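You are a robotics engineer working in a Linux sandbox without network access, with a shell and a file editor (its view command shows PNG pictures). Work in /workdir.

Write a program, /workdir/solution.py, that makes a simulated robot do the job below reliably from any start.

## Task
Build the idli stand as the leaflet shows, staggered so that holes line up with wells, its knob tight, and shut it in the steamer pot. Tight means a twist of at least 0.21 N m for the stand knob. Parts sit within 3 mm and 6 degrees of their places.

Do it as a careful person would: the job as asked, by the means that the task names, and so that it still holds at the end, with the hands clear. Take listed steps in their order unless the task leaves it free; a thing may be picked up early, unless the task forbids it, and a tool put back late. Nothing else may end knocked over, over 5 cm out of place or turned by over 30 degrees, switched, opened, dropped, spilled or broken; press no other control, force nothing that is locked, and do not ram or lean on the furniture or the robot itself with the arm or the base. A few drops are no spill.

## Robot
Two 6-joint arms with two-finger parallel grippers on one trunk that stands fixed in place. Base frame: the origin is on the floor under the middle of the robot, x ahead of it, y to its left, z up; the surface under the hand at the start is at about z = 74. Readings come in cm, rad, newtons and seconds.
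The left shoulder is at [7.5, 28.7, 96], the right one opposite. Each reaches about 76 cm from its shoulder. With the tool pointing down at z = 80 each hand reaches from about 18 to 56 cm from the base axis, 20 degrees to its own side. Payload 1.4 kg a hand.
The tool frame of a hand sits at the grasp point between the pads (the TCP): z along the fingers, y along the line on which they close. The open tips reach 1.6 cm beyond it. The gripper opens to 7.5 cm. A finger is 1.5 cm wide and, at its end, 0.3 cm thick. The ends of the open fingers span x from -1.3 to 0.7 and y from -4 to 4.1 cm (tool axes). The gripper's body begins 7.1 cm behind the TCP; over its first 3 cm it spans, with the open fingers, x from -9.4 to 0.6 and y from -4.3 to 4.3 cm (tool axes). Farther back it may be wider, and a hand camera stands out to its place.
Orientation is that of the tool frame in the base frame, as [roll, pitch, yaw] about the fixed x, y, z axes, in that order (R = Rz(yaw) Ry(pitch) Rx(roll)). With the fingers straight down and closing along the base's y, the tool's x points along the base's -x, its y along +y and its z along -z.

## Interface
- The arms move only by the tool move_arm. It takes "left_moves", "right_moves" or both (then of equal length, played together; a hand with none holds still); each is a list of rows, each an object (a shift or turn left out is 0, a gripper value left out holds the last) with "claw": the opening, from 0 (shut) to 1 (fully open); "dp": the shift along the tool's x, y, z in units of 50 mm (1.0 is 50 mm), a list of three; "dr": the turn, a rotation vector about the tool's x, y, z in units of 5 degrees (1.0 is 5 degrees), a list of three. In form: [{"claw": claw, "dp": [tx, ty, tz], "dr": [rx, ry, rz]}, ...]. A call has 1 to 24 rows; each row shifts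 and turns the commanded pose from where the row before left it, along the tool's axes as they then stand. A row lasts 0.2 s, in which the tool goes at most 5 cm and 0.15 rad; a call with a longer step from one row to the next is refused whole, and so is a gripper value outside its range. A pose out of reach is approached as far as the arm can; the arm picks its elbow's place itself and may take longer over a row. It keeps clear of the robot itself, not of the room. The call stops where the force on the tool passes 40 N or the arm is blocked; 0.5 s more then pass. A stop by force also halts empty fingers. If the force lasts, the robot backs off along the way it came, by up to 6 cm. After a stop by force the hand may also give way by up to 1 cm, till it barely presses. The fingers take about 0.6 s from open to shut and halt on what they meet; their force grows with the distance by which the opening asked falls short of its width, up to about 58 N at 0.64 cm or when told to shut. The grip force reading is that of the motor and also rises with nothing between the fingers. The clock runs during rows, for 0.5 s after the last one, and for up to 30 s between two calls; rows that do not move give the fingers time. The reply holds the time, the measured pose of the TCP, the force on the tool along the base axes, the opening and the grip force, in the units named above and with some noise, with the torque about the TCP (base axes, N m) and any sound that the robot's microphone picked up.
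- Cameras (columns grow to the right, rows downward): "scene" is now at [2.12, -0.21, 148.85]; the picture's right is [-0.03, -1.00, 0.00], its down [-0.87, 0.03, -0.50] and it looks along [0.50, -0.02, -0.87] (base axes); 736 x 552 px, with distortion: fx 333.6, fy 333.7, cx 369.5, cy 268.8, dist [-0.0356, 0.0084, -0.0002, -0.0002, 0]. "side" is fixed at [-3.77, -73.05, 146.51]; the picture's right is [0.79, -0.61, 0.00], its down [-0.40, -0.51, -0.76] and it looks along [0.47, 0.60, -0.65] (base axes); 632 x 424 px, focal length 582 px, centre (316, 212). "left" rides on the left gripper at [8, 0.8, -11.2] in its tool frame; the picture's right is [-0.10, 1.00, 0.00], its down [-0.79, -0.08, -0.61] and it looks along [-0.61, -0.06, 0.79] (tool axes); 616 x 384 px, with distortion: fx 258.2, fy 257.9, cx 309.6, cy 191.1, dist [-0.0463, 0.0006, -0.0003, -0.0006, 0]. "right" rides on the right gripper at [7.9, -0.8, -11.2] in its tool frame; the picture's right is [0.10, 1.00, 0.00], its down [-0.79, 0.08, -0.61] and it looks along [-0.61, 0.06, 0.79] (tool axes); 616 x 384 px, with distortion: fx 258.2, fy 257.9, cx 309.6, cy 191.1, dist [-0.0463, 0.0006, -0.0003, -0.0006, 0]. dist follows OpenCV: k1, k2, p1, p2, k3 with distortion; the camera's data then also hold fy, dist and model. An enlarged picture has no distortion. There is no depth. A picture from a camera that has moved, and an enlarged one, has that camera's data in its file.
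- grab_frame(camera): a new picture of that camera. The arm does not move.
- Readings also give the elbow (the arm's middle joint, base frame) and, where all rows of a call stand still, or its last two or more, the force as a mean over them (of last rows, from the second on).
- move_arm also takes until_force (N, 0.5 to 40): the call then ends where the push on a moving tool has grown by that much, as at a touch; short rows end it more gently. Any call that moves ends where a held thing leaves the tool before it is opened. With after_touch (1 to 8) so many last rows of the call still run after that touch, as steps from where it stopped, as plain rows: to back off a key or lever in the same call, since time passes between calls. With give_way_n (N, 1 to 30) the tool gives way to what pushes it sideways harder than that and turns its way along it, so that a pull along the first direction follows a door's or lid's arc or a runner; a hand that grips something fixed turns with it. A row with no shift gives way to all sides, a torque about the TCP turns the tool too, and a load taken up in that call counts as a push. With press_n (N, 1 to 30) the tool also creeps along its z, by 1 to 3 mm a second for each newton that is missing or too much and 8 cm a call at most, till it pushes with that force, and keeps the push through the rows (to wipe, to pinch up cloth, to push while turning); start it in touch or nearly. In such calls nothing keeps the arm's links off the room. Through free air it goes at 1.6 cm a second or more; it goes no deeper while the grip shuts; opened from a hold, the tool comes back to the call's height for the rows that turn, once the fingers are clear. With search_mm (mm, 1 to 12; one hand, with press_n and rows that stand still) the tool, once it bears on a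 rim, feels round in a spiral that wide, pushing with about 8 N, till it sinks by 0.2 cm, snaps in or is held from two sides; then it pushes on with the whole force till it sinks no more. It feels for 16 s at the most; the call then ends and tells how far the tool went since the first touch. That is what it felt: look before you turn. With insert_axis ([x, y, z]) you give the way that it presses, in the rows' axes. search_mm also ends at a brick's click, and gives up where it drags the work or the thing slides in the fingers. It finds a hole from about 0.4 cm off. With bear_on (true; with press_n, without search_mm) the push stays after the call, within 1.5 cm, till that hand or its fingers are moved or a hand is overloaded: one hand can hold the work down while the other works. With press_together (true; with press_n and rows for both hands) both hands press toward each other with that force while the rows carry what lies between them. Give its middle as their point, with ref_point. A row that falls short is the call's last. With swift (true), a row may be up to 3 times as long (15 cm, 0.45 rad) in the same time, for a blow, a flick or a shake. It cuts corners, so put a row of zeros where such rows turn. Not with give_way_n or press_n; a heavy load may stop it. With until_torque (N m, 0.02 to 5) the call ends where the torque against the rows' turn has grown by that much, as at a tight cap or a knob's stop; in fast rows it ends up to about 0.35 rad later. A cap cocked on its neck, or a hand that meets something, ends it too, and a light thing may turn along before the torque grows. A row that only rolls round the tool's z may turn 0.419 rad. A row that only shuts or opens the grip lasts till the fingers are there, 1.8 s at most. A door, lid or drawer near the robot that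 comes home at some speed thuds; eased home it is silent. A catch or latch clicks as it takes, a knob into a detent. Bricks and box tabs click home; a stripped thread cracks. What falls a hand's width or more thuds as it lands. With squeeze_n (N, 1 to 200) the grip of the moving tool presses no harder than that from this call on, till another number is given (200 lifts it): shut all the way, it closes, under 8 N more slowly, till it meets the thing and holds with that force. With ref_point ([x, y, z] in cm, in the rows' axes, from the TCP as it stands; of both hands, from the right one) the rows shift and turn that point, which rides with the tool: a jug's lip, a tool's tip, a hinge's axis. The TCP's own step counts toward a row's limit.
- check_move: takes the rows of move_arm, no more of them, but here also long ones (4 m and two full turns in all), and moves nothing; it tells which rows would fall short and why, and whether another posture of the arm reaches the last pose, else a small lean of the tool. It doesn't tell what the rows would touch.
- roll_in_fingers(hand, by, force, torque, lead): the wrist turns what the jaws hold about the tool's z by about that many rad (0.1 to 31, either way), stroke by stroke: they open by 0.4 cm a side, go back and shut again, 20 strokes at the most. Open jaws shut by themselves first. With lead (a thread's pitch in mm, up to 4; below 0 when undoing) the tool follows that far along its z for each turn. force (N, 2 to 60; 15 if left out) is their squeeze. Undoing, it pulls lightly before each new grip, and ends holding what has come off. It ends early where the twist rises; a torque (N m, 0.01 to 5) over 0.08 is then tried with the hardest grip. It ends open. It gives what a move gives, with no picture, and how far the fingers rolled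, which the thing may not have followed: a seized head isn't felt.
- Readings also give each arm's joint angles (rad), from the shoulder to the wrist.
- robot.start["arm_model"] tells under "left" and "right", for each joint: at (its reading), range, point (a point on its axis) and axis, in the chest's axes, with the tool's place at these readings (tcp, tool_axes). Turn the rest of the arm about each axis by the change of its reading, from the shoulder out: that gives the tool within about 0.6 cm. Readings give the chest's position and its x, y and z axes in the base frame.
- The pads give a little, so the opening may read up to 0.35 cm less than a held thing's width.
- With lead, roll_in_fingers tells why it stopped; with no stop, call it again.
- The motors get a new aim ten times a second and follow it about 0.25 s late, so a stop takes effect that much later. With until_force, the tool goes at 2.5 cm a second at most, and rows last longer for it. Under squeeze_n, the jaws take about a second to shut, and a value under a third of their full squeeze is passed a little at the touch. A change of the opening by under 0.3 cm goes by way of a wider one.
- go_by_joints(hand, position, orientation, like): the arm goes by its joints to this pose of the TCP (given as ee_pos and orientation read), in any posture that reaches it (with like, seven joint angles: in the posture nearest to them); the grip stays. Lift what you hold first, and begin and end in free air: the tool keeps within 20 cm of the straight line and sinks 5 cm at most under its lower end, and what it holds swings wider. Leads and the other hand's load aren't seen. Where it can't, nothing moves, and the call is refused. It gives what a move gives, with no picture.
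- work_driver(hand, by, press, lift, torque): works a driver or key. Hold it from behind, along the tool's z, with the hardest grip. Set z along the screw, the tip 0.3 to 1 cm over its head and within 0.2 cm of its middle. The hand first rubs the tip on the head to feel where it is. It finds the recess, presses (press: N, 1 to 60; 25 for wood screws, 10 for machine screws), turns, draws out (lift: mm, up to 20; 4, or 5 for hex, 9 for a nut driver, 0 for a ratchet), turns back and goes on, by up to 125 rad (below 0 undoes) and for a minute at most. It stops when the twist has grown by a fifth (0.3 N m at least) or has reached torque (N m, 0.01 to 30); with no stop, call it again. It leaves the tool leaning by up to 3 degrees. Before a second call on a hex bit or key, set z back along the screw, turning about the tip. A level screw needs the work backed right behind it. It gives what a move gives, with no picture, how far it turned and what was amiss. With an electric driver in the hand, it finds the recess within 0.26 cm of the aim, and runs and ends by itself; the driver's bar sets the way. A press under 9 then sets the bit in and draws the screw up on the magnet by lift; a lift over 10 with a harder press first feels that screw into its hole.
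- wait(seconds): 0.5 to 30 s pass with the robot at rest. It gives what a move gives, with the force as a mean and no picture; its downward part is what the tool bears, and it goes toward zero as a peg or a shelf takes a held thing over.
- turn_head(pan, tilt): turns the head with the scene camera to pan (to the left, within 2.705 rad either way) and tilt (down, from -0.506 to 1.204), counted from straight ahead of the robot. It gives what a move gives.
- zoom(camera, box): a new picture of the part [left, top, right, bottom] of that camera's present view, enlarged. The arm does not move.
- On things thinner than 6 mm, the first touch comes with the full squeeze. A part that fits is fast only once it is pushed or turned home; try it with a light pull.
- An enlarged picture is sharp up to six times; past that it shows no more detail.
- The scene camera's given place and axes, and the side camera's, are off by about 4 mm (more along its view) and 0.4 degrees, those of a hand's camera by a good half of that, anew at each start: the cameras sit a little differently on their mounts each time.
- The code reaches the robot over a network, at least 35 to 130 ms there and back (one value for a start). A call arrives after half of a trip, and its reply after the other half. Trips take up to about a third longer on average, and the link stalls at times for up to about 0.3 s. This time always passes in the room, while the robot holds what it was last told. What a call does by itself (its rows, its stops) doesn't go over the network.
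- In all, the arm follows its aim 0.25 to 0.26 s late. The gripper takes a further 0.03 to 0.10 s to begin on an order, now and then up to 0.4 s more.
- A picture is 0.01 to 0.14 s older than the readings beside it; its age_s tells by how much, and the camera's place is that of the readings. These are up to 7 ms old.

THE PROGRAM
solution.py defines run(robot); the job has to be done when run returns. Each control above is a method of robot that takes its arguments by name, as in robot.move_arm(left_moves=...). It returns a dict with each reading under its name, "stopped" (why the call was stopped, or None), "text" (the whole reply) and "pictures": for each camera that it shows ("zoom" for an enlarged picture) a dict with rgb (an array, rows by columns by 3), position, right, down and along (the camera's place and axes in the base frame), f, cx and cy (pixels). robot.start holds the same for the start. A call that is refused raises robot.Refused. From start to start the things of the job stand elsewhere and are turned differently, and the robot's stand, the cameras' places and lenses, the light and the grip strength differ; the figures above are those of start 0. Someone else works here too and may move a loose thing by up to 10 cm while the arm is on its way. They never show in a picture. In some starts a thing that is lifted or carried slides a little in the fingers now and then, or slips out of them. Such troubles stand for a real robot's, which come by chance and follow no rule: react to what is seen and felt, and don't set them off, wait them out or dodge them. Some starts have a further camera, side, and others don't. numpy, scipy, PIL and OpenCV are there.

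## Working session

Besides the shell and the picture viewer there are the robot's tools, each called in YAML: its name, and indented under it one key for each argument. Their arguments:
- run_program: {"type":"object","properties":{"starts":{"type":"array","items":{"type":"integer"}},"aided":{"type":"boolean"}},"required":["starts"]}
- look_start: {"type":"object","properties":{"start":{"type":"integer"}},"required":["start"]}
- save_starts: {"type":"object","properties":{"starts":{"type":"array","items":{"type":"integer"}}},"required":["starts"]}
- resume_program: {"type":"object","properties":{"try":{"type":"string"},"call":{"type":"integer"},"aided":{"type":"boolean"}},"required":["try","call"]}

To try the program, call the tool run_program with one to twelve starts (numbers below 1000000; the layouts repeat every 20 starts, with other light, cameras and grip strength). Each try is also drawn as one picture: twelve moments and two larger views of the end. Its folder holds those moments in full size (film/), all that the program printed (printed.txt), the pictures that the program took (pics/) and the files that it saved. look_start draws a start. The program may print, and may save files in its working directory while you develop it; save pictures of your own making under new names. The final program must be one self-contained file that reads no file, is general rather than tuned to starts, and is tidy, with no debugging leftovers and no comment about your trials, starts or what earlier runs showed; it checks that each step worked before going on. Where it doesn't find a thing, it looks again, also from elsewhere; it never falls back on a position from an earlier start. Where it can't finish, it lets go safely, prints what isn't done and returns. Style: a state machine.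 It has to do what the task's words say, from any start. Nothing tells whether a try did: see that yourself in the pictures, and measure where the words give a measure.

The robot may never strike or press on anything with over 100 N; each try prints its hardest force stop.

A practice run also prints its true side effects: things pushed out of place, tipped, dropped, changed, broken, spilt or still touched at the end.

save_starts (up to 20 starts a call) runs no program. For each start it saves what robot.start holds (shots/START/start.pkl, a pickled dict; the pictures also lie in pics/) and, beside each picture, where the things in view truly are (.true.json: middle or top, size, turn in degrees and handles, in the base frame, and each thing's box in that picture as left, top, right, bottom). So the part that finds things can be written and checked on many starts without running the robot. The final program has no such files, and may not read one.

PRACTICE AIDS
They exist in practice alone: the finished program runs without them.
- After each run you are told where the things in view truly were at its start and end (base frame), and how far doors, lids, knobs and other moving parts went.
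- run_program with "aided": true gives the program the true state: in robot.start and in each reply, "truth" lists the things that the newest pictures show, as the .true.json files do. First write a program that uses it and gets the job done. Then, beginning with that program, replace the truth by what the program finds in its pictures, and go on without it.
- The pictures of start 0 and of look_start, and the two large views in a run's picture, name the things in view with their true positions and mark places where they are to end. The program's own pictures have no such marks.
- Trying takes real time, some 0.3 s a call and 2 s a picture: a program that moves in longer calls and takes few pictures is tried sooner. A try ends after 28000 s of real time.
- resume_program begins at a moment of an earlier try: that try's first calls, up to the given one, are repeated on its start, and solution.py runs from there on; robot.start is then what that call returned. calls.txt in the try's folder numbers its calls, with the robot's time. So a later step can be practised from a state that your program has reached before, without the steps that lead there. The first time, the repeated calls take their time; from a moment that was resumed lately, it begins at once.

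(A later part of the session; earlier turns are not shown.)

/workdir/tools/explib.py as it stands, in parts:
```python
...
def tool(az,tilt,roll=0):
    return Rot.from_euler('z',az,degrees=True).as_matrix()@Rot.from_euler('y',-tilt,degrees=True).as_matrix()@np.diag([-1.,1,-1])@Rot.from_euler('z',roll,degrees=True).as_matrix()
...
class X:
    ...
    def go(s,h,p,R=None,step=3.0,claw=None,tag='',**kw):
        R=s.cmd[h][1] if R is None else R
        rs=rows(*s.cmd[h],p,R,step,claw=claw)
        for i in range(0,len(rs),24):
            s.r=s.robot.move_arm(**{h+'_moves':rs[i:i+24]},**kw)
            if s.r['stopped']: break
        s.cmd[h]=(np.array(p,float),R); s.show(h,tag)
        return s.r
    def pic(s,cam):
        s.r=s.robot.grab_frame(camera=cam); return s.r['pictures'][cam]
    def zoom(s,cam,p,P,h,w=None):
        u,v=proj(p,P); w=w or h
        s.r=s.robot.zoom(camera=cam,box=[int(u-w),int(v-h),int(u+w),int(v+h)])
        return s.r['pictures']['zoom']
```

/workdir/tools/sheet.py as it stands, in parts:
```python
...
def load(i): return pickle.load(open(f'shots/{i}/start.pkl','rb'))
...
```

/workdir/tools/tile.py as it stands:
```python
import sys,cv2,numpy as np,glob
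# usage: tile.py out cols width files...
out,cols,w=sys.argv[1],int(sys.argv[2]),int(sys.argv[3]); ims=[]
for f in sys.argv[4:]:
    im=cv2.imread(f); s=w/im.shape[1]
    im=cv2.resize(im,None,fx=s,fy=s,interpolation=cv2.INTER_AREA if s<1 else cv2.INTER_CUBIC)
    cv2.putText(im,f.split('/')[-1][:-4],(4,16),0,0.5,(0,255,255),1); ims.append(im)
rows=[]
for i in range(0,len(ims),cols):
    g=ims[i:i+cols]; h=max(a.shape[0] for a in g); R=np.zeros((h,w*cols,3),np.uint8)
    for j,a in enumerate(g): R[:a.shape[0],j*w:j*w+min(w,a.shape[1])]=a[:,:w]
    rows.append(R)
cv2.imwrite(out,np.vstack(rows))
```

View /workdir/v/a.png

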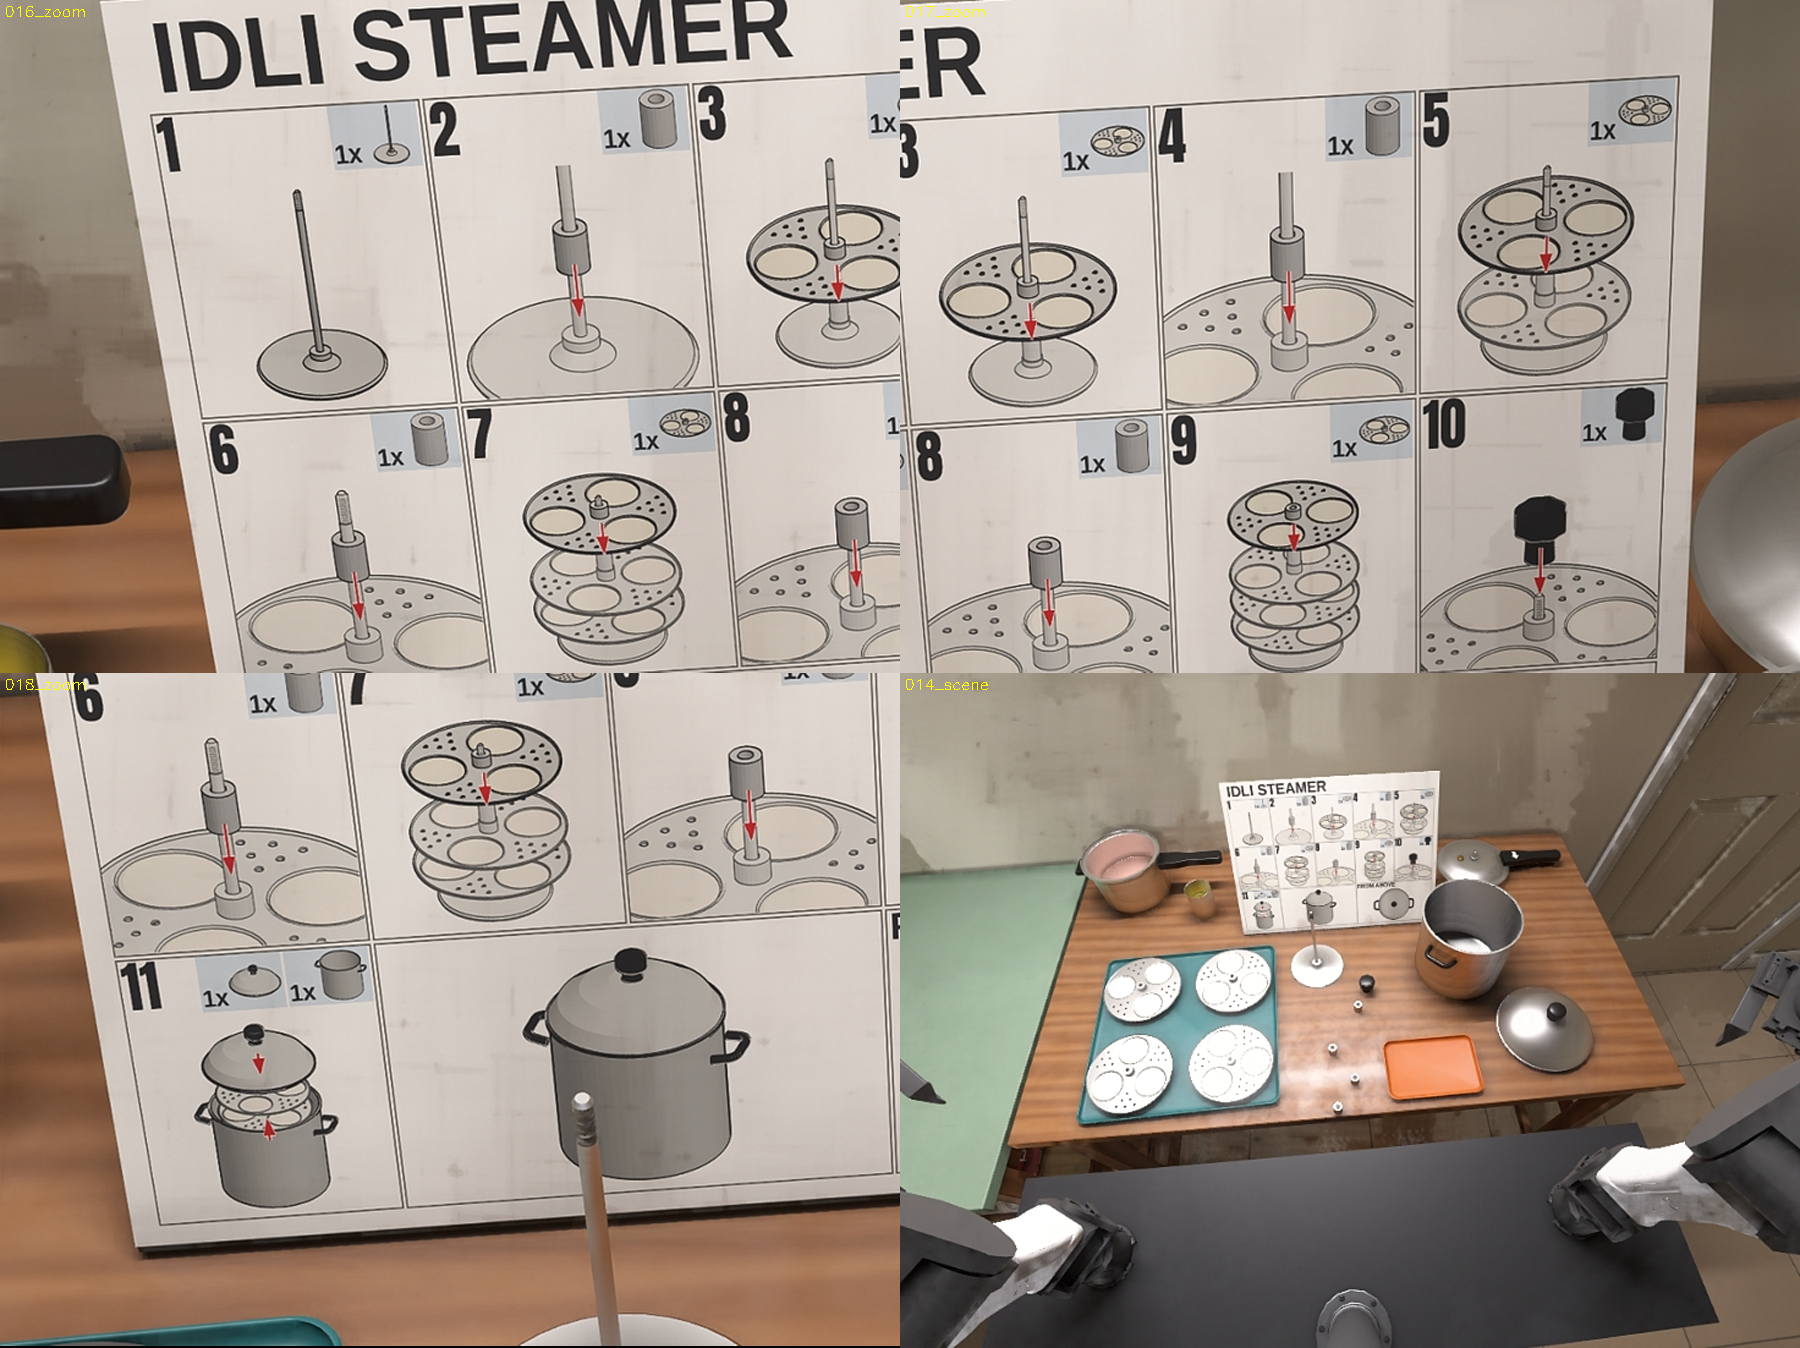

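View /workdir/v/b.png

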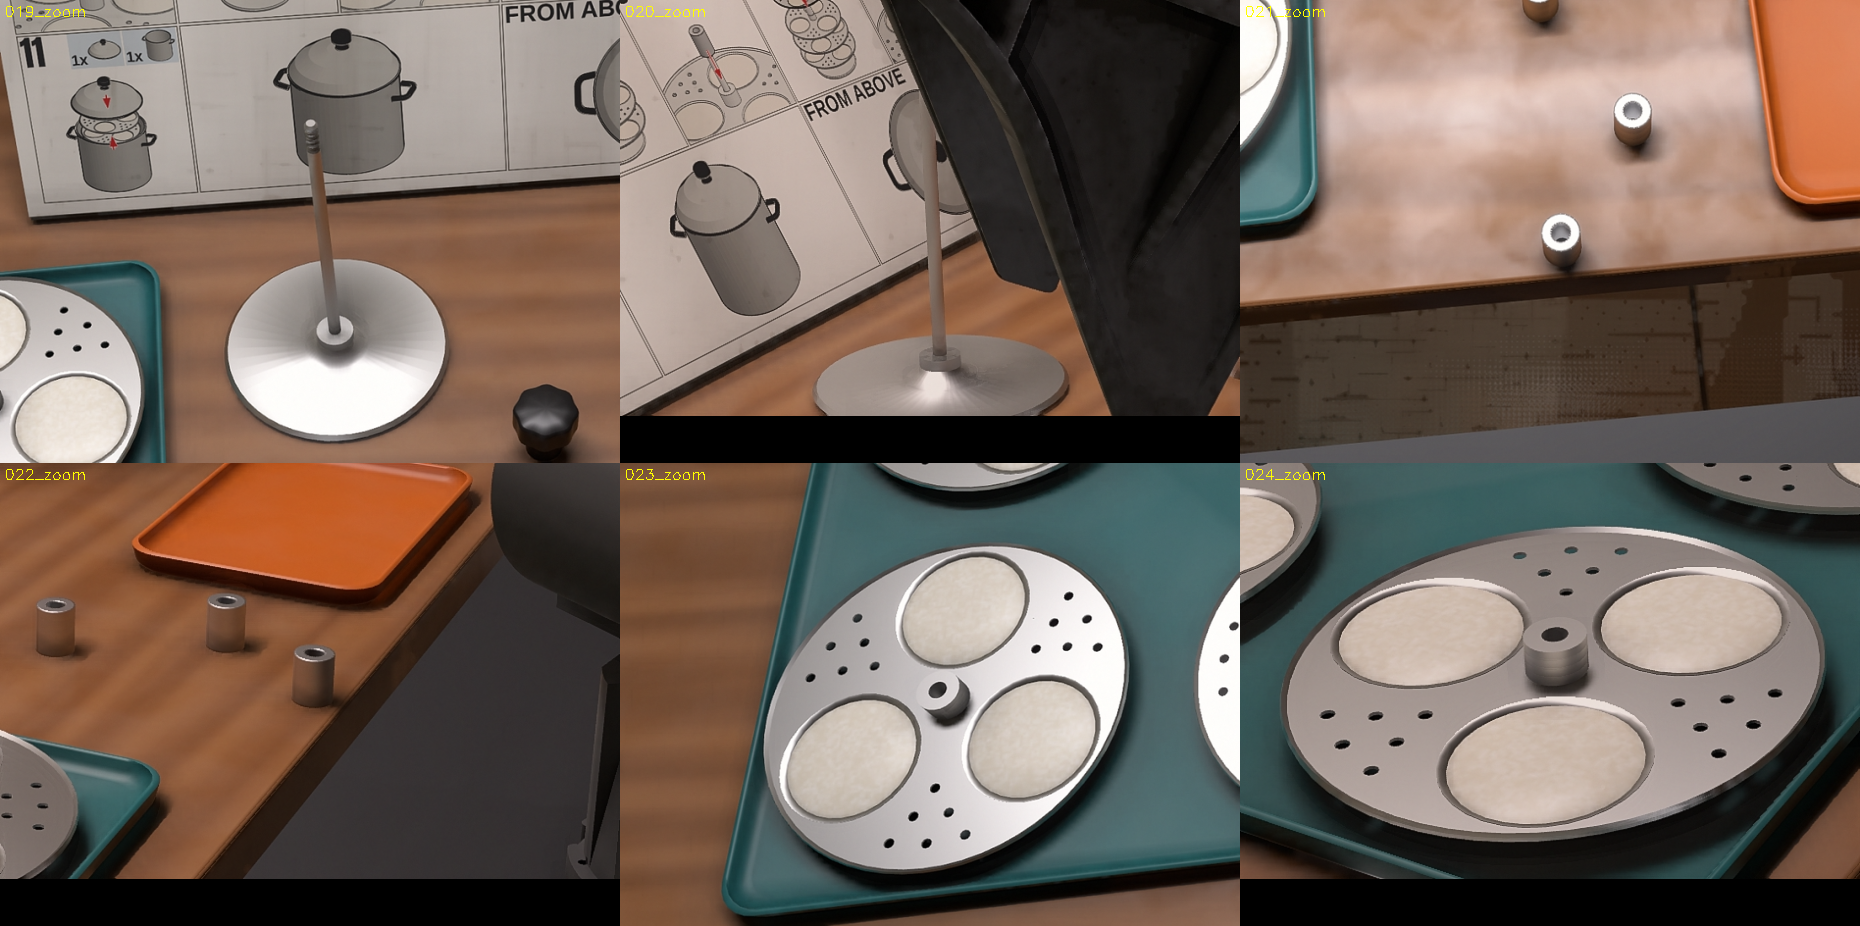

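View /workdir/v/c.png

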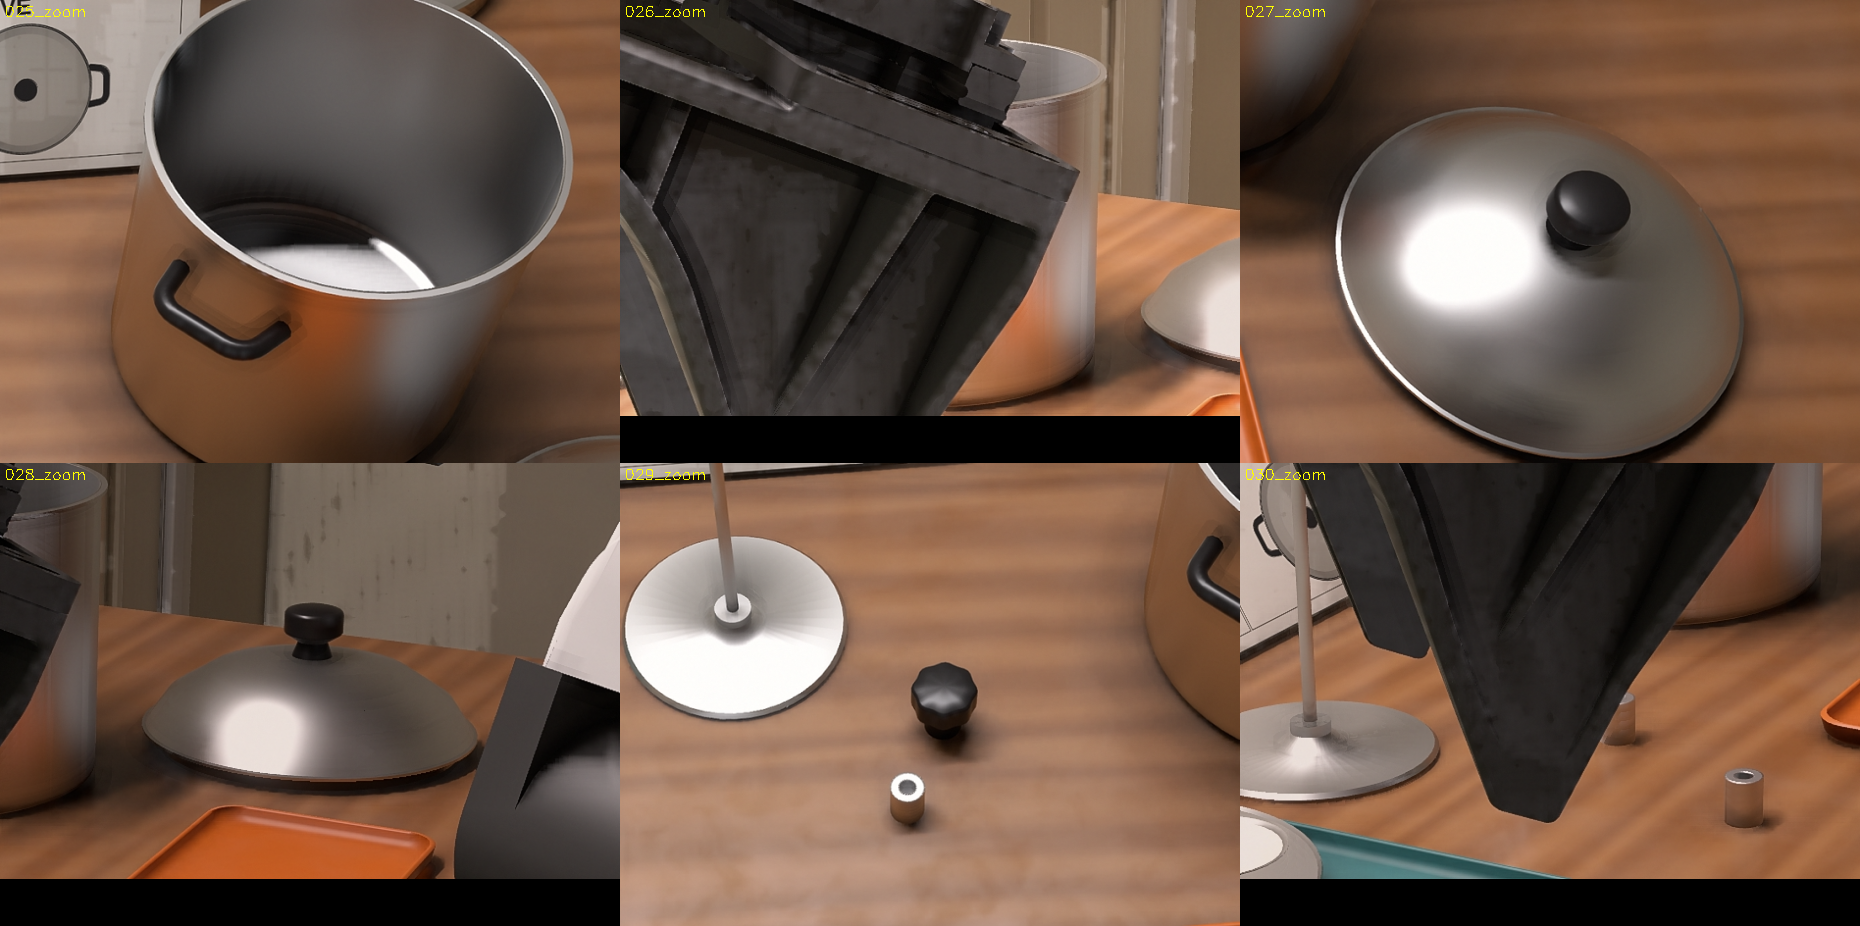

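```bash
cd /workdir; python3 -c "
import json,glob
for i in range(20):
    for t in json.load(open(f'shots/{i}/pics/000_scene.true.json'))['things']:
        if t['tilt'] or (t['name']=='idli plate' and t['foot_top_z'][0]!=74.4): print(i,t)
"
cat > tools/ik.py <<'E'
BASE={'left':np.array([6.,30.,96.]),'right':np.array([6.,-30.,96.])}
LIM=np.array([[-2.58,2.58],[-1.535,2.059],[0.035,3.054],[-1.535,1.535],[-1.535,1.535],[-2.059,2.059]])
def Rz(a): c,s=np.cos(a),np.sin(a); return np.array([[c,-s,0],[s,c,0],[0,0,1.]])
def Ry(a): c,s=np.cos(a),np.sin(a); return np.array([[c,0,s],[0,1.,0],[-s,0,c]])
def Rx(a): c,s=np.cos(a),np.sin(a); return np.array([[1.,0,0],[0,c,-s],[0,s,c]])
def joints(r,h):
    q=r[h+'_joint angles']; sg=-1 if h=='left' else 1
    return np.array([sg*q[0],q[1],q[3],q[4],sg*(q[5]-np.pi/2),sg*q[6]])
def fk(h,q):
    R=Rz(q[0]); p=BASE[h]+R@[2.,0,0]
    R=R@Ry(q[1]); p=p+R@[0,0,26.4]
    R=R@Ry(q[2]); p=p+R@[-6.,0,24.5]
    R=R@Ry(q[3]); p=p+R@[0,0,7.4]
    R=R@Rx(q[4])@Rz(q[5])
    return p+R@[4.41,0,16.63],R
def ik(h,p,R):
    W=p-R@[4.41,0,16.63]-BASE[h]; a=np.arctan2(W[1],W[0]); M=Rz(-a)@R
    pitch=np.arctan2(M[0,2],M[2,2])%(2*np.pi); q5=-np.arcsin(M[1,2]); q6=np.arctan2(M[1,0],M[1,1])
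    r=np.hypot(W[0],W[1])-2-7.4*np.sin(pitch); z=W[2]-7.4*np.cos(pitch)
    L=np.hypot(6,24.5); d=np.hypot(r,z); c=(d*d-26.4**2-L*L)/(2*26.4*L)
    if abs(c)>1: return None
    e=np.arccos(c); q2=np.arctan2(r,z)-np.arctan2(L*np.sin(e),26.4+L*c); q3=e+np.arctan2(6,24.5)
    return np.array([a,q2,q3,pitch-q2-q3,q5,q6])
def ok(h,p,R,m=0.05):
    q=ik(h,np.array(p,float),R)
    return q is not None and (q>LIM[:,0]+m).all() and (q<LIM[:,1]-m).all() and q[2]>0.24+0.3
E
cat > /tmp/t.py <<'E'
exec(open('tools/explib.py').read()); exec(open('tools/ik.py').read())
import sys; sys.path.insert(0,'tools'); import kin
for h in ['left','right']:
    q7=[0.3,0.4,0,1.5,0.9,1.2,0.7]; T,R=kin.fk(h,q7); q=joints({h+'_joint angles':q7},h); T2,R2=fk(h,q); print(T,T2,np.abs(R-R2).max(), ik(h,T2,R2)-q)
E
python3 /tmp/t.py
cat > tools/e2.py <<'E'
def run(robot):
    x=X(robot); s=robot.start; log=[]
    x.go('right',[20,-52,100],tool(-45,20))
    x.go('left',[20,48,100],tool(45,20))
    p=x.pic('scene')
    for t in x.r['truth']:
        if t['name']=='idli plate': log.append(('plate',t,x.zoom('scene',p,t['centre'],42,56)))
    T=x.r['truth']
    rng=np.random.default_rng(1); n=0
    x.go('left',[35,30,95],tool(0,0))
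    while n<36:
        P=np.array([rng.uniform(28,52),rng.uniform(12,42),rng.uniform(84,98)])
        az=np.degrees(np.arctan2(P[1]-30,P[0]-6)); R=tool(az+rng.uniform(-95,95),rng.uniform(-15,15))
        if not all(ok('left',x.cmd['left'][0]*(1-a)+a*P,x.cmd['left'][1]@Rot.from_rotvec(a*Rot.from_matrix(x.cmd['left'][1].T@R).as_rotvec()).as_matrix()) for a in np.linspace(0.1,1,10)): continue
        n+=1; x.go('left',P,R); x.r=robot.wait(seconds=0.5); pic=x.pic('left')
        log.append(('hand',{k:v for k,v in x.r.items() if k!='pictures'},pic))
    pickle.dump(log,open('cal.pkl','wb'))
    x.go('left',[30,35,100],tool(0,0)); x.go('left',[20,48,100],tool(45,20))
    x.go('right',[30,-30,105],tool(0,20))
    x.go('right',[30,-5,100],tool(30,0),claw=0.22)
    for R in (tool(90,0),tool(90,0)@Rx(0.9),tool(0,40)):
        print(ok('right',[30,-5,100],R))
        x.go('right',[30,-5,100],R); p=x.pic('scene'); c=np.array([30,-5,100])+R@[0,0,-8]; x.zoom('scene',p,c,100,133); x.pic('right')
E
cat tools/explib.py tools/ik.py tools/e2.py > solution.py
```

```text
2 {'name': 'idli plate', 'centre': [57.2, 30.5, 75.4], 'size': [15.3, 15.3, 2.3], 'yaw': -98.0, 'tilt': 3, 'foot_top_z': [73.7, 77.0], 'box': [147, 248, 198, 285]}
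3 {'name': 'steamer lid', 'centre': [47.6, -33.9, 78.4], 'size': [18.2, 18.2, 7.7], 'yaw': -90.0, 'tilt': 4, 'foot_top_z': [73.7, 83.2], 'box': [473, 250, 544, 312]}
12 {'name': 'steamer lid', 'centre': [37.6, -29.0, 78.4], 'size': [18.2, 18.2, 7.7], 'yaw': -93.0, 'tilt': 4, 'foot_top_z': [73.7, 83.2], 'box': [473, 283, 542, 347]}
13 {'name': 'idli plate', 'centre': [55.8, 38.0, 75.5], 'size': [15.3, 15.3, 2.3], 'yaw': 101.0, 'tilt': 3, 'foot_top_z': [73.7, 77.2], 'box': [174, 223, 230, 269]}
16 {'name': 'steamer lid', 'centre': [37.9, -34.1, 78.4], 'size': [18.2, 18.2, 7.7], 'yaw': -91.0, 'tilt': 4, 'foot_top_z': [73.7, 83.2], 'box': [477, 276, 554, 344]}
[43.15  9.45 96.35] [43.13  9.43 96.34] 0.0001555174617131616 [ 0. -0.  0.  0.  0.  0.]
[43.15 -9.43 96.35] [43.13 -9.43 96.34] 3.5449290670619416e-05 [-0. -0.  0.  0.  0. -0.]
```

run_program:
  starts: [5,1,8]
  aided: true

```text
start 5: the program ran to its end; ended at 180 s after 133 calls; force stops 0; side effects: none; picture: runs/004_start5/film.png
truly, at the start (base frame, cm): idli stand middle [57.0, 2.0, 82.1], turned 177.0 degrees; spacer sleeve middle [26.0, -0.1, 75.0], turned -138.0 degrees; idli plate middle [35.6, 36.6, 75.5], turned -88.0 degrees; spacer sleeve middle [31.0, -3.5, 75.0], turned -76.0 degrees; idli plate middle [36.1, 18.5, 75.5], turned -63.0 degrees; spacer sleeve middle [37.1, 0.1, 75.0], turned -104.0 degrees; idli plate middle [53.7, 37.0, 75.5], turned -128.0 degrees; spacer sleeve middle [45.8, -5.5, 75.0], turned 112.0 degrees; idli plate middle [54.2, 19.0, 75.5], turned -78.0 degrees; steamer pot middle [54.7, -27.0, 81.8], turned -45.0 degrees; steamer lid middle [38.2, -40.5, 77.8], turned -90.0 degrees; stand knob middle [50.3, -7.7, 75.6], turned 82.0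 degrees; teal tray middle [44.9, 27.8, 74.5], turned -88.0 degrees; orange tray middle [32.3, -17.6, 74.5], turned -90.0 degrees
truly, at the end (base frame, cm): idli stand middle [57.0, 2.0, 82.1], turned 177.0 degrees; spacer sleeve middle [26.0, -0.1, 75.0], turned -138.0 degrees; idli plate middle [35.6, 36.6, 75.5], turned -88.0 degrees; spacer sleeve middle [31.0, -3.5, 75.0], turned -76.0 degrees; idli plate middle [36.1, 18.5, 75.5], turned -63.0 degrees; spacer sleeve middle [37.1, 0.1, 75.0], turned -104.0 degrees; idli plate middle [53.7, 37.0, 75.5], turned -128.0 degrees; spacer sleeve middle [45.8, -5.5, 75.0], turned 112.0 degrees; idli plate middle [54.2, 19.0, 75.5], turned -78.0 degrees; steamer pot middle [54.7, -27.0, 81.8], turned -45.0 degrees; steamer lid middle [38.2, -40.5, 77.8], turned -90.0 degrees; stand knob middle [50.3, -7.7, 75.6], turned 82.0 degrees; orange tray middle [32.3, -17.6, 74.5], turned -90.0 degrees; teal tray middle [44.9, 27.8, 74.5], turned -88.0 degrees
 w 7.49 0.0 q [0.204, 0.082, 0.0, 1.758, 1.162, 1.36, -0.965] None
 t 139.8 left [40.24 12.62 91.04] err [0.15 0.12 0.13] [0.16 0.02 0.04] F [-4.1, 1.5, -0.7] T [0.01, -0.06, -0.03] w 7.49 0.1 q [0.311, 0.487, 0.0, 1.515, 1.159, 1.463, 1.4] None
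 t 142.4 left [45.86 25.18 87.08] err [-0.1  -0.1   0.15] [0.14 0.05 0.38] F [-6.4, -0.3, -1.1] T [0.07, 0.0, 0.09] w 7.49 0.1 q [-0.073, 0.709, 0.0, 1.367, 1.171, 1.34, 1.147] None
 t 145.5 left [35.29 41.69 87.66] err [ 0.01 -0.28 -0.01] [-0.47  0.5   0.37] F [-1.6, -2.2, -0.7] T [0.01, -0.03, 0.05] w 7.49 0.1 q [-0.478, 0.297, 0.0, 1.895, 0.934, 1.616, 1.075] None
 t 152.8 left [38.99 23.04 90.6 ] err [ 0.27 -0.12 -0.08] [-0.31  0.05  0.55] F [3.3, -1.5, 0.7] T [0.01, 0.02, 0.05] w 7.49 0.0 q [0.38, 0.414, 0.0, 1.651, 1.147, 1.691, -1.047] None
 t 157.2 left [41.56 23.46 95.07] err [ 0.07 -0.17 -0.01] [-0.15  0.33 -0.45] F [2.7, -0.3, 0.6] T [0.01, 0.0, -0.05] w 7.49 0.0 q [0.169, 0.346, 0.0, 1.518, 1.105, 1.628, 0.328] None
 t 160.3 left [45.56 29.9  88.17] err [-0.02 -0.15  0.14] [ 0.48  0.04 -0.24] F [-6.4, -1.5, 0.7] T [0.02, 0.0, -0.07] w 7.49 0.1 q [-0.115, 0.724, 0.0, 1.255, 1.25, 1.484, 0.815] None
 t 163.6 left [30.29 34.95 99.92] err [ 0.29 -0.05 -0.08] [-0.32 -0.    0.21] F [-0.9, -1.0, -2.6] T [0.03, -0.07, 0.03] w 7.49 0.0 q [-0.175, 0.073, 0.0, 1.674, 1.395, 1.566, -0.169] None
 t 165.7 left [ 19.97  47.68 100.03] err [-0.03 -0.32  0.03] [0.2  0.45 0.47] F [1.8, 1.9, 2.6] T [-0.04, 0.07, 0.0] w 7.49 0.0 q [-0.902, -0.326, 0.0, 2.012, 1.112, 1.543, -0.106] None
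 t 168.1 right [ 30.03 -30.19 104.92] err [ 0.03 -0.19 -0.08] [ 0.19 -0.17  0.04] F [-4.9, -0.5, -4.2] T [0.02, -0.1, 0.05] w 7.52 0.1 q [-0.012, -0.241, 0.0, 1.756, 1.274, 1.562, -0.01] None
 t 170.7 right [ 29.94  -5.29 100.02] err [-0.06 -0.29  0.02] [ 0.23 -0.46 -0.23] F [1.5, 1.0, 1.0] T [-0.05, -0.06, -0.09] w 1.63 0.0 q [0.77, 0.456, 0.0, 1.182, 1.496, 1.573, 0.251] None
False
 t 173.1 right [30.1  -5.04 99.8 ] err [ 0.1  -0.04 -0.2 ] [-0.17  0.21 -0.3 ] F [-2.6, -3.3, -1.7] T [0.02, -0.06, -0.06] w 1.63 0.0 q [0.883, 0.44, 0.0, 1.215, 1.492, 1.569, -0.682] None
True
 t 175.7 right [29.99 -5.   99.82] err [-0.01  0.   -0.18] [-0.11  0.65 -0.01] F [0.1, -1.5, 0.0] T [0.07, 0.06, 0.02] w 1.63 0.1 q [1.21, 0.07, 0.0, 1.951, 0.714, 2.384, -0.539] None
True
 t 179.3 right [29.88 -4.95 99.88] err [-0.12  0.05 -0.12] [-0.77  0.    0.36] F [1.1, 5.8, 3.0] T [-0.1, -0.01, -0.01] w 1.63 0.1 q [0.99, -0.005, 0.0, 1.824, 0.895, 2.142, 0.852] None

start 1: the program ran to its end; ended at 187 s after 133 calls; force stops 0; side effects: none; picture: runs/004_start1/film.png
truly, at the start (base frame, cm): idli stand middle [45.0, -13.8, 82.1], turned -1.0 degrees; spacer sleeve middle [23.2, -13.9, 75.0], turned 116.0 degrees; idli plate middle [32.8, 24.0, 75.5], turned -93.0 degrees; spacer sleeve middle [36.5, -9.0, 75.0], turned -84.0 degrees; idli plate middle [31.8, 6.0, 75.5], turned -68.0 degrees; spacer sleeve middle [29.3, -15.1, 75.0], turned 170.0 degrees; idli plate middle [50.8, 23.1, 75.5], turned -133.0 degrees; spacer sleeve middle [27.2, -40.1, 75.0], turned -3.0 degrees; idli plate middle [49.9, 5.0, 75.5], turned -83.0 degrees; steamer pot middle [49.7, -37.0, 81.8], turned -45.0 degrees; steamer lid middle [33.2, -50.5, 77.8], turned -90.0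 degrees; stand knob middle [21.2, -31.0, 75.6], turned -94.0 degrees; orange tray middle [29.7, -28.5, 74.5], turned -90.0 degrees; teal tray middle [41.3, 14.5, 74.5], turned -93.0 degrees; leaflet middle [72.3, -13.8, 87.3], turned -90.0 degrees
truly, at the end (base frame, cm): idli stand middle [45.0, -13.8, 82.1], turned -1.0 degrees; spacer sleeve middle [23.2, -13.9, 75.0], turned 116.0 degrees; idli plate middle [32.8, 24.0, 75.5], turned -93.0 degrees; spacer sleeve middle [36.5, -9.0, 75.0], turned -84.0 degrees; idli plate middle [31.8, 6.0, 75.5], turned -68.0 degrees; spacer sleeve middle [29.3, -15.1, 75.0], turned 170.0 degrees; idli plate middle [50.8, 23.1, 75.5], turned -133.0 degrees; spacer sleeve middle [27.2, -40.1, 75.0], turned -3.0 degrees; idli plate middle [49.9, 5.0, 75.5], turned -83.0 degrees; steamer pot middle [49.7, -37.0, 81.8], turned -45.0 degrees; steamer lid middle [33.2, -50.5, 77.8], turned -90.0 degrees; stand knob middle [21.2, -31.0, 75.6], turned -94.0 degrees; teal tray middle [41.3, 14.5, 74.5], turned -93.0 degrees; orange tray middle [29.7, -28.5, 74.5], turned -90.0 degrees
0.1 q [0.204, 0.072, 0.0, 1.759, 1.161, 1.358, -0.96] None
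 t 146.3 left [40.3  12.59 91.31] err [0.21 0.09 0.4 ] [-0.06 -0.39  0.1 ] F [-2.9, 1.3, -0.1] T [0.06, 0.03, -0.06] w 7.5 0.0 q [0.309, 0.48, 0.0, 1.517, 1.155, 1.461, 1.4] None
 t 149.1 left [45.94 25.27 87.1 ] err [-0.02 -0.01  0.17] [ 0.09 -0.25  0.11] F [-8.5, -1.3, -0.6] T [-0.01, -0.01, 0.06] w 7.5 0.0 q [-0.073, 0.71, 0.0, 1.363, 1.169, 1.342, 1.141] None
 t 152.3 left [35.36 41.74 87.68] err [ 0.08 -0.23  0.01] [-0.59  0.22  0.13] F [-0.9, -1.6, 1.2] T [-0.08, 0.05, 0.08] w 7.5 0.2 q [-0.48, 0.295, 0.0, 1.897, 0.93, 1.613, 1.068] None
 t 159.8 left [38.83 23.06 90.55] err [ 0.11 -0.1  -0.13] [-0.16  0.18  0.8 ] F [4.1, -1.1, -1.2] T [-0.05, -0.06, 0.05] w 7.5 0.1 q [0.382, 0.414, 0.0, 1.653, 1.148, 1.693, -1.04] None
 t 164.5 left [41.57 23.42 95.15] err [ 0.08 -0.21  0.07] [ 0.03  0.36 -0.3 ] F [4.8, -1.7, 0.8] T [-0.03, 0.07, -0.11] w 7.5 0.2 q [0.171, 0.346, 0.0, 1.515, 1.11, 1.632, 0.332] None
 t 167.7 left [45.58 29.94 88.3 ] err [ 0.   -0.11  0.27] [ 0.17 -0.38 -0.17] F [-4.8, -1.1, -1.4] T [0.03, -0.07, -0.07] w 7.5 0.1 q [-0.119, 0.719, 0.0, 1.262, 1.244, 1.478, 0.813] None
 t 171.2 left [ 30.28  34.87 100.11] err [ 0.28 -0.13  0.11] [-0.09 -0.4   0.26] F [2.4, -1.0, 0.4] T [0.03, -0.05, 0.08] w 7.5 0.0 q [-0.171, 0.068, 0.0, 1.67, 1.396, 1.567, -0.166] None
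 t 173.4 left [ 19.97  47.86 100.18] err [-0.03 -0.14  0.18] [-0.39  0.34  0.11] F [0.9, -0.7, -0.4] T [0.03, 0.07, 0.0] w 7.5 0.0 q [-0.915, -0.316, 0.0, 1.998, 1.121, 1.529, -0.12] None
 t 175.8 right [ 29.86 -29.95 104.83] err [-0.14  0.05 -0.17] [-0.03 -0.17  0.08] F [2.7, 0.0, 1.6] T [-0.01, 0.03, 0.02] w 7.5 0.0 q [0.002, -0.248, 0.0, 1.765, 1.271, 1.569, -0.002] None
 t 178.3 right [ 30.07  -5.19 100.  ] err [ 0.07 -0.19  0.  ] [-0.04 -0.35 -0.23] F [-6.1, -5.5, -4.9] T [-0.02, -0.09, 0.04] w 1.59 0.1 q [0.771, 0.468, 0.0, 1.164, 1.506, 1.576, 0.251] None
False
 t 180.8 right [30.07 -4.96 99.83] err [ 0.07  0.04 -0.17] [-0.4   0.21 -0.18] F [-1.5, -2.8, -1.1] T [0.05, -0.02, -0.02] w 1.59 0.0 q [0.887, 0.442, 0.0, 1.211, 1.496, 1.573, -0.681] None
True
 t 183.3 right [29.95 -4.96 99.92] err [-0.05  0.04 -0.08] [-0.17  0.54  0.1 ] F [2.0, 2.5, 1.0] T [-0.1, 0.12, 0.04] w 1.59 0.0 q [1.213, 0.07, 0.0, 1.948, 0.717, 2.386, -0.539] None
True
 t 187.1 right [29.91 -4.93 99.91] err [-0.09  0.07 -0.09] [-0.46  0.    0.5 ] F [2.0, 5.4, 2.3] T [-0.14, 0.0, -0.01] w 1.59 0.0 q [0.988, -0.009, 0.0, 1.827, 0.888, 2.138, 0.848] None

start 8: the program ran to its end; ended at 188 s after 133 calls; force stops 0; side effects: none; picture: runs/004_start8/film.png
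truly, at the start (base frame, cm): idli stand middle [39.0, -7.3, 82.1], turned -8.0 degrees; spacer sleeve middle [19.8, -8.4, 75.0], turned 18.0 degrees; idli plate middle [26.3, 30.5, 75.5], turned -91.0 degrees; spacer sleeve middle [23.1, -14.1, 75.0], turned -50.0 degrees; idli plate middle [25.9, 12.4, 75.5], turned -66.0 degrees; spacer sleeve middle [49.9, -9.9, 75.0], turned 154.0 degrees; idli plate middle [44.4, 30.2, 75.5], turned -131.0 degrees; spacer sleeve middle [24.9, -30.8, 75.4], turned -79.0 degrees; idli plate middle [44.0, 12.1, 75.5], turned -81.0 degrees; steamer pot middle [44.7, -32.0, 81.8], turned -45.0 degrees; steamer lid middle [28.2, -45.5, 77.8], turned -90.0 degrees; stand knob middle [27.6, -1.6, 75.6], turned 161.0 degrees; orange tray middle [23.3, -23.6, 74.5], turned -95.0 degrees; teal tray middle [35.1, 21.3, 74.5], turned -91.0 degrees; leaflet middle [67.0, -7.1, 87.3], turned -90.0 degrees
truly, at the end (base frame, cm): idli stand middle [39.0, -7.3, 82.1], turned -8.0 degrees; spacer sleeve middle [19.8, -8.4, 75.0], turned 18.0 degrees; idli plate middle [26.3, 30.5, 75.5], turned -91.0 degrees; spacer sleeve middle [23.1, -14.1, 75.0], turned -50.0 degrees; idli plate middle [25.9, 12.4, 75.5], turned -66.0 degrees; spacer sleeve middle [49.9, -9.9, 75.0], turned 154.0 degrees; idli plate middle [44.4, 30.2, 75.5], turned -131.0 degrees; spacer sleeve middle [24.9, -30.8, 75.4], turned -79.0 degrees; idli plate middle [44.0, 12.1, 75.5], turned -81.0 degrees; steamer pot middle [44.7, -32.0, 81.8], turned -45.0 degrees; steamer lid middle [28.2, -45.5, 77.8], turned -90.0 degrees; stand knob middle [27.6, -1.6, 75.6], turned 161.0 degrees; orange tray middle [23.3, -23.6, 74.5], turned -95.0 degrees; teal tray middle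 [35.1, 21.3, 74.5], turned -91.0 degrees; leaflet middle [67.0, -7.1, 87.3], turned -90.0 degrees
 0.1 q [0.202, 0.077, 0.0, 1.761, 1.164, 1.361, -0.962] None
 t 146.4 left [40.25 12.7  91.2 ] err [0.16 0.2  0.29] [ 0.05 -0.45  0.21] F [4.4, -1.1, 0.7] T [0.05, 0.06, -0.07] w 7.5 0.0 q [0.309, 0.478, 0.0, 1.524, 1.152, 1.463, 1.4] None
 t 149.3 left [46.12 25.13 87.02] err [ 0.16 -0.15  0.09] [ 0.55 -0.17  0.17] F [-8.1, -1.2, -1.0] T [0.01, -0.03, 0.0] w 7.5 0.1 q [-0.068, 0.717, 0.0, 1.351, 1.171, 1.349, 1.15] None
 t 152.6 left [35.24 41.57 87.51] err [-0.04 -0.4  -0.16] [-0.47  0.39  0.25] F [1.4, -1.2, -1.6] T [-0.02, -0.01, 0.04] w 7.5 0.1 q [-0.476, 0.293, 0.0, 1.906, 0.927, 1.616, 1.073] None
 t 160.0 left [38.82 23.11 90.47] err [ 0.1  -0.05 -0.21] [0.05 0.38 0.94] F [0.6, 1.1, -0.9] T [-0.06, -0.01, 0.03] w 7.5 0.1 q [0.38, 0.419, 0.0, 1.651, 1.152, 1.693, -1.04] None
 t 164.7 left [41.59 23.49 95.07] err [ 0.1  -0.14 -0.01] [ 0.    0.53 -0.42] F [-2.1, -0.1, -0.6] T [-0.03, 0.0, -0.08] w 7.5 0.1 q [0.169, 0.349, 0.0, 1.513, 1.11, 1.632, 0.328] None
 t 167.9 left [45.61 30.01 88.22] err [ 0.03 -0.04  0.19] [ 0.18 -0.16 -0.48] F [-5.9, -0.5, -1.0] T [0.08, -0.09, -0.04] w 7.5 0.0 q [-0.119, 0.726, 0.0, 1.251, 1.25, 1.48, 0.808] None
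 t 171.5 left [30.33 34.71 99.86] err [ 0.33 -0.29 -0.14] [-0.03  0.11  0.38] F [-2.6, -1.5, -1.6] T [0.02, -0.06, 0.04] w 7.5 0.1 q [-0.164, 0.075, 0.0, 1.674, 1.393, 1.571, -0.157] None
 t 173.7 left [ 19.91  47.84 100.16] err [-0.09 -0.16  0.16] [-0.23  0.35  0.16] F [0.3, -1.7, -2.1] T [-0.02, 0.03, 0.08] w 7.5 0.2 q [-0.915, -0.319, 0.0, 2.002, 1.119, 1.531, -0.12] None
 t 176.3 right [ 30.18 -29.98 104.88] err [ 0.18  0.02 -0.12] [ 0.41 -0.23  0.18] F [2.8, -1.7, 1.3] T [0.05, 0.01, 0.07] w 7.49 0.0 q [-0.003, -0.234, 0.0, 1.752, 1.271, 1.564, -0.002] None
 t 178.7 right [ 30.28  -5.19 100.23] err [ 0.28 -0.19  0.23] [-0.04 -0.35 -0.34] F [-5.7, -6.6, -3.9] T [0.0, -0.07, 0.05] w 1.68 0.1 q [0.768, 0.476, 0.0, 1.143, 1.518, 1.576, 0.25] None
False
 t 181.2 right [30.06 -5.03 99.93] err [ 0.06 -0.03 -0.07] [-0.4   0.32 -0.24] F [-1.5, -2.7, -2.5] T [0.06, -0.04, -0.07] w 1.68 0.1 q [0.885, 0.442, 0.0, 1.208, 1.501, 1.571, -0.682] None
True
 t 183.7 right [29.99 -5.04 99.88] err [-0.01 -0.04 -0.12] [ 0.23  0.6  -0.18] F [0.0, 3.5, 0.2] T [0.0, 0.11, -0.01] w 1.68 0.0 q [1.21, 0.066, 0.0, 1.953, 0.71, 2.384, -0.536] None
True
 t 187.5 right [29.91 -4.94 99.94] err [-0.09  0.06 -0.06] [-0.59 -0.23  0.39] F [-2.1, -1.5, -1.2] T [-0.04, -0.09, -0.02] w 1.68 0.1 q [0.99, -0.007, 0.0, 1.826, 0.894, 2.142, 0.85] None
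```

```bash
cd /workdir; ls runs/004_start5; ls runs/004_start5/pics/*.png | tail -12; P=runs/004_start5/pics; python3 tools/tile.py v/a.png 3 620 $(ls $P/*_zoom.png | tail -3) $(ls $P/*_right.png | tail -1) $(ls $P/*_left.png | sed -n '3p;9p')
```

```text
cal.pkl
calls.txt
film
film.png
pics
printed.txt
solution.py
runs/004_start5/pics/133_left.png
runs/004_start5/pics/136_left.png
runs/004_start5/pics/140_left.png
runs/004_start5/pics/147_scene.png
runs/004_start5/pics/148_zoom.png
runs/004_start5/pics/149_right.png
runs/004_start5/pics/151_scene.png
runs/004_start5/pics/152_zoom.png
runs/004_start5/pics/153_right.png
runs/004_start5/pics/155_scene.png
runs/004_start5/pics/156_zoom.png
runs/004_start5/pics/157_right.png
```

View /workdir/v/a.png

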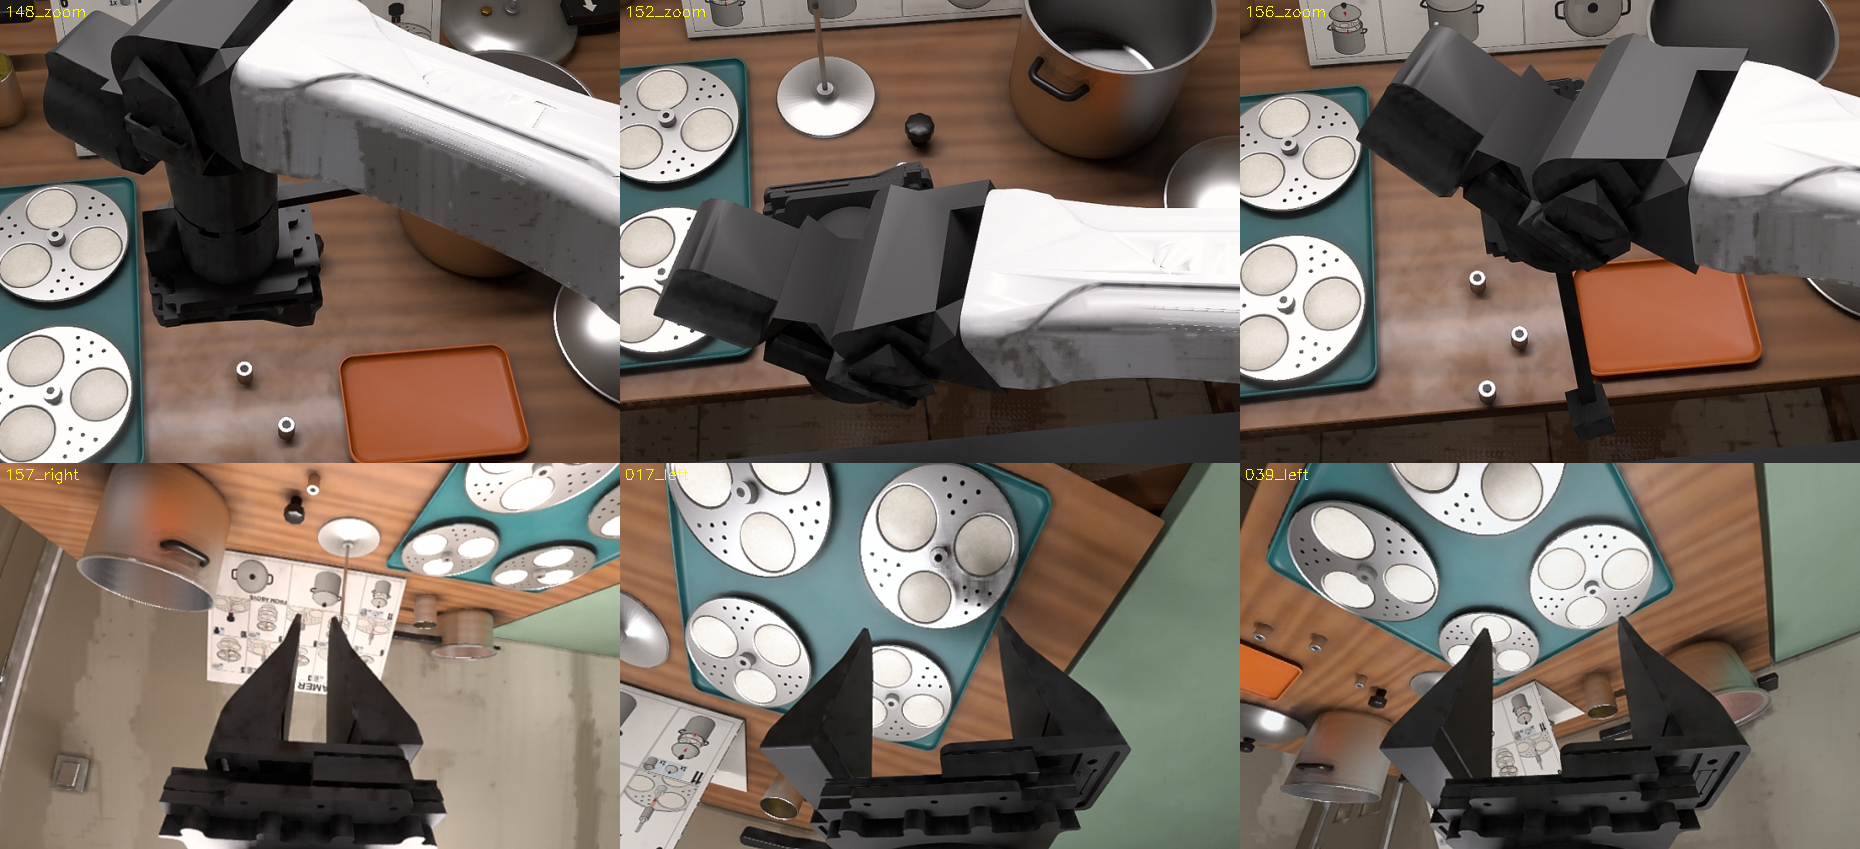

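```bash
cd /workdir; cat > /tmp/t.py <<'E'
exec(open('tools/explib.py').read()); exec(open('tools/ik.py').read())
def back(p,uv,z):
    uv=np.atleast_2d(uv); x=(uv[:,0]-p['cx'])/p['f']; y=(uv[:,1]-p['cy'])/p['f']
    d=p['along']+x[:,None]*p['right']+y[:,None]*p['down']; return p['position']+d*((z-p['position'][2])/d[:,2])[:,None]
allr=[]
for st in (5,1,8):
  for kind,t,p in pickle.load(open(f'runs/004_start{st}/cal.pkl','rb')):
    if kind!='plate': continue
    # orthonormalise
    M=np.array([p['right'],p['down'],p['along']])
    g=cv2.cvtColor(p['rgb'],cv2.COLOR_RGB2GRAY).astype(np.float32)
    cl=cv2.morphologyEx(g,cv2.MORPH_CLOSE,np.ones((21,21))); m=((g<0.55*cl)&(cl>110)).astype(np.uint8)
    n,lab,st_,c=cv2.connectedComponentsWithStats(m)
    P=back(p,c[[i for i in range(1,n) if 35<st_[i,4]<200 and st_[i,2]<18 and st_[i,3]<18 and st_[i,4]>0.6*st_[i,2]*st_[i,3]]],75.5)
    d=np.linalg.norm(P[:,:2]-t['centre'][:2],axis=1); P=P[(d<7.3)&(d>2.8)]
    if len(P)!=18: print(st,len(P)); continue
    c=P.mean(0); Q=P-c; r=np.hypot(Q[:,0],Q[:,1]); a=(np.degrees(np.arctan2(Q[:,1],Q[:,0]))-t['yaw'])%120
    o=np.lexsort((np.round(a/5),np.round(r/1.2)))
    print(st,c[:2]-t['centre'][:2],'r',r[o].reshape(6,3).mean(1),'a',a[o].reshape(6,3).mean(1))
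print(M@M.T)
E
python3 /tmp/t.py
```

```text
5 [-0.24 -0.66] r [3.97 5.16 5.16 6.35 6.35 6.35] a [29.2  21.22 37.19 15.18 29.2  43.2 ]
5 [-0.31 -0.55] r [3.97 5.17 5.17 6.36 6.36 6.36] a [29.23 21.24 37.23 15.24 29.27 43.24]
5 [-0.43 -0.71] r [3.95 5.15 5.14 6.33 6.33 6.33] a [29.24 21.25 37.28 15.24 29.21 43.23]
5 [-0.49 -0.68] r [3.96 5.15 5.15 6.34 6.34 6.34] a [29.25 21.31 37.26 15.26 29.27 43.27]
1 [-0.81 -0.33] r [3.96 5.15 5.14 6.33 6.33 6.33] a [30.15 22.2  38.19 16.19 30.18 44.19]
1 [-0.66 -0.24] r [3.96 5.15 5.15 6.34 6.33 6.34] a [30.23 22.21 38.22 16.21 30.21 44.23]
1 [-0.94 -0.35] r [3.95 5.13 5.13 6.31 6.32 6.32] a [30.2  22.16 38.15 16.18 30.18 44.15]
1 [-0.88 -0.12] r [3.95 5.14 5.14 6.32 6.32 6.32] a [30.22 22.23 38.24 16.27 30.24 44.26]
8 16
8 [-0.76  0.31] r [3.97 5.16 5.16 6.36 6.36 6.36] a [30.43 22.42 38.38 16.41 30.41 44.41]
8 16
8 19
[[ 1.  0. -0.]
 [ 0.  1.  0.]
 [-0.  0.  1.]]
```

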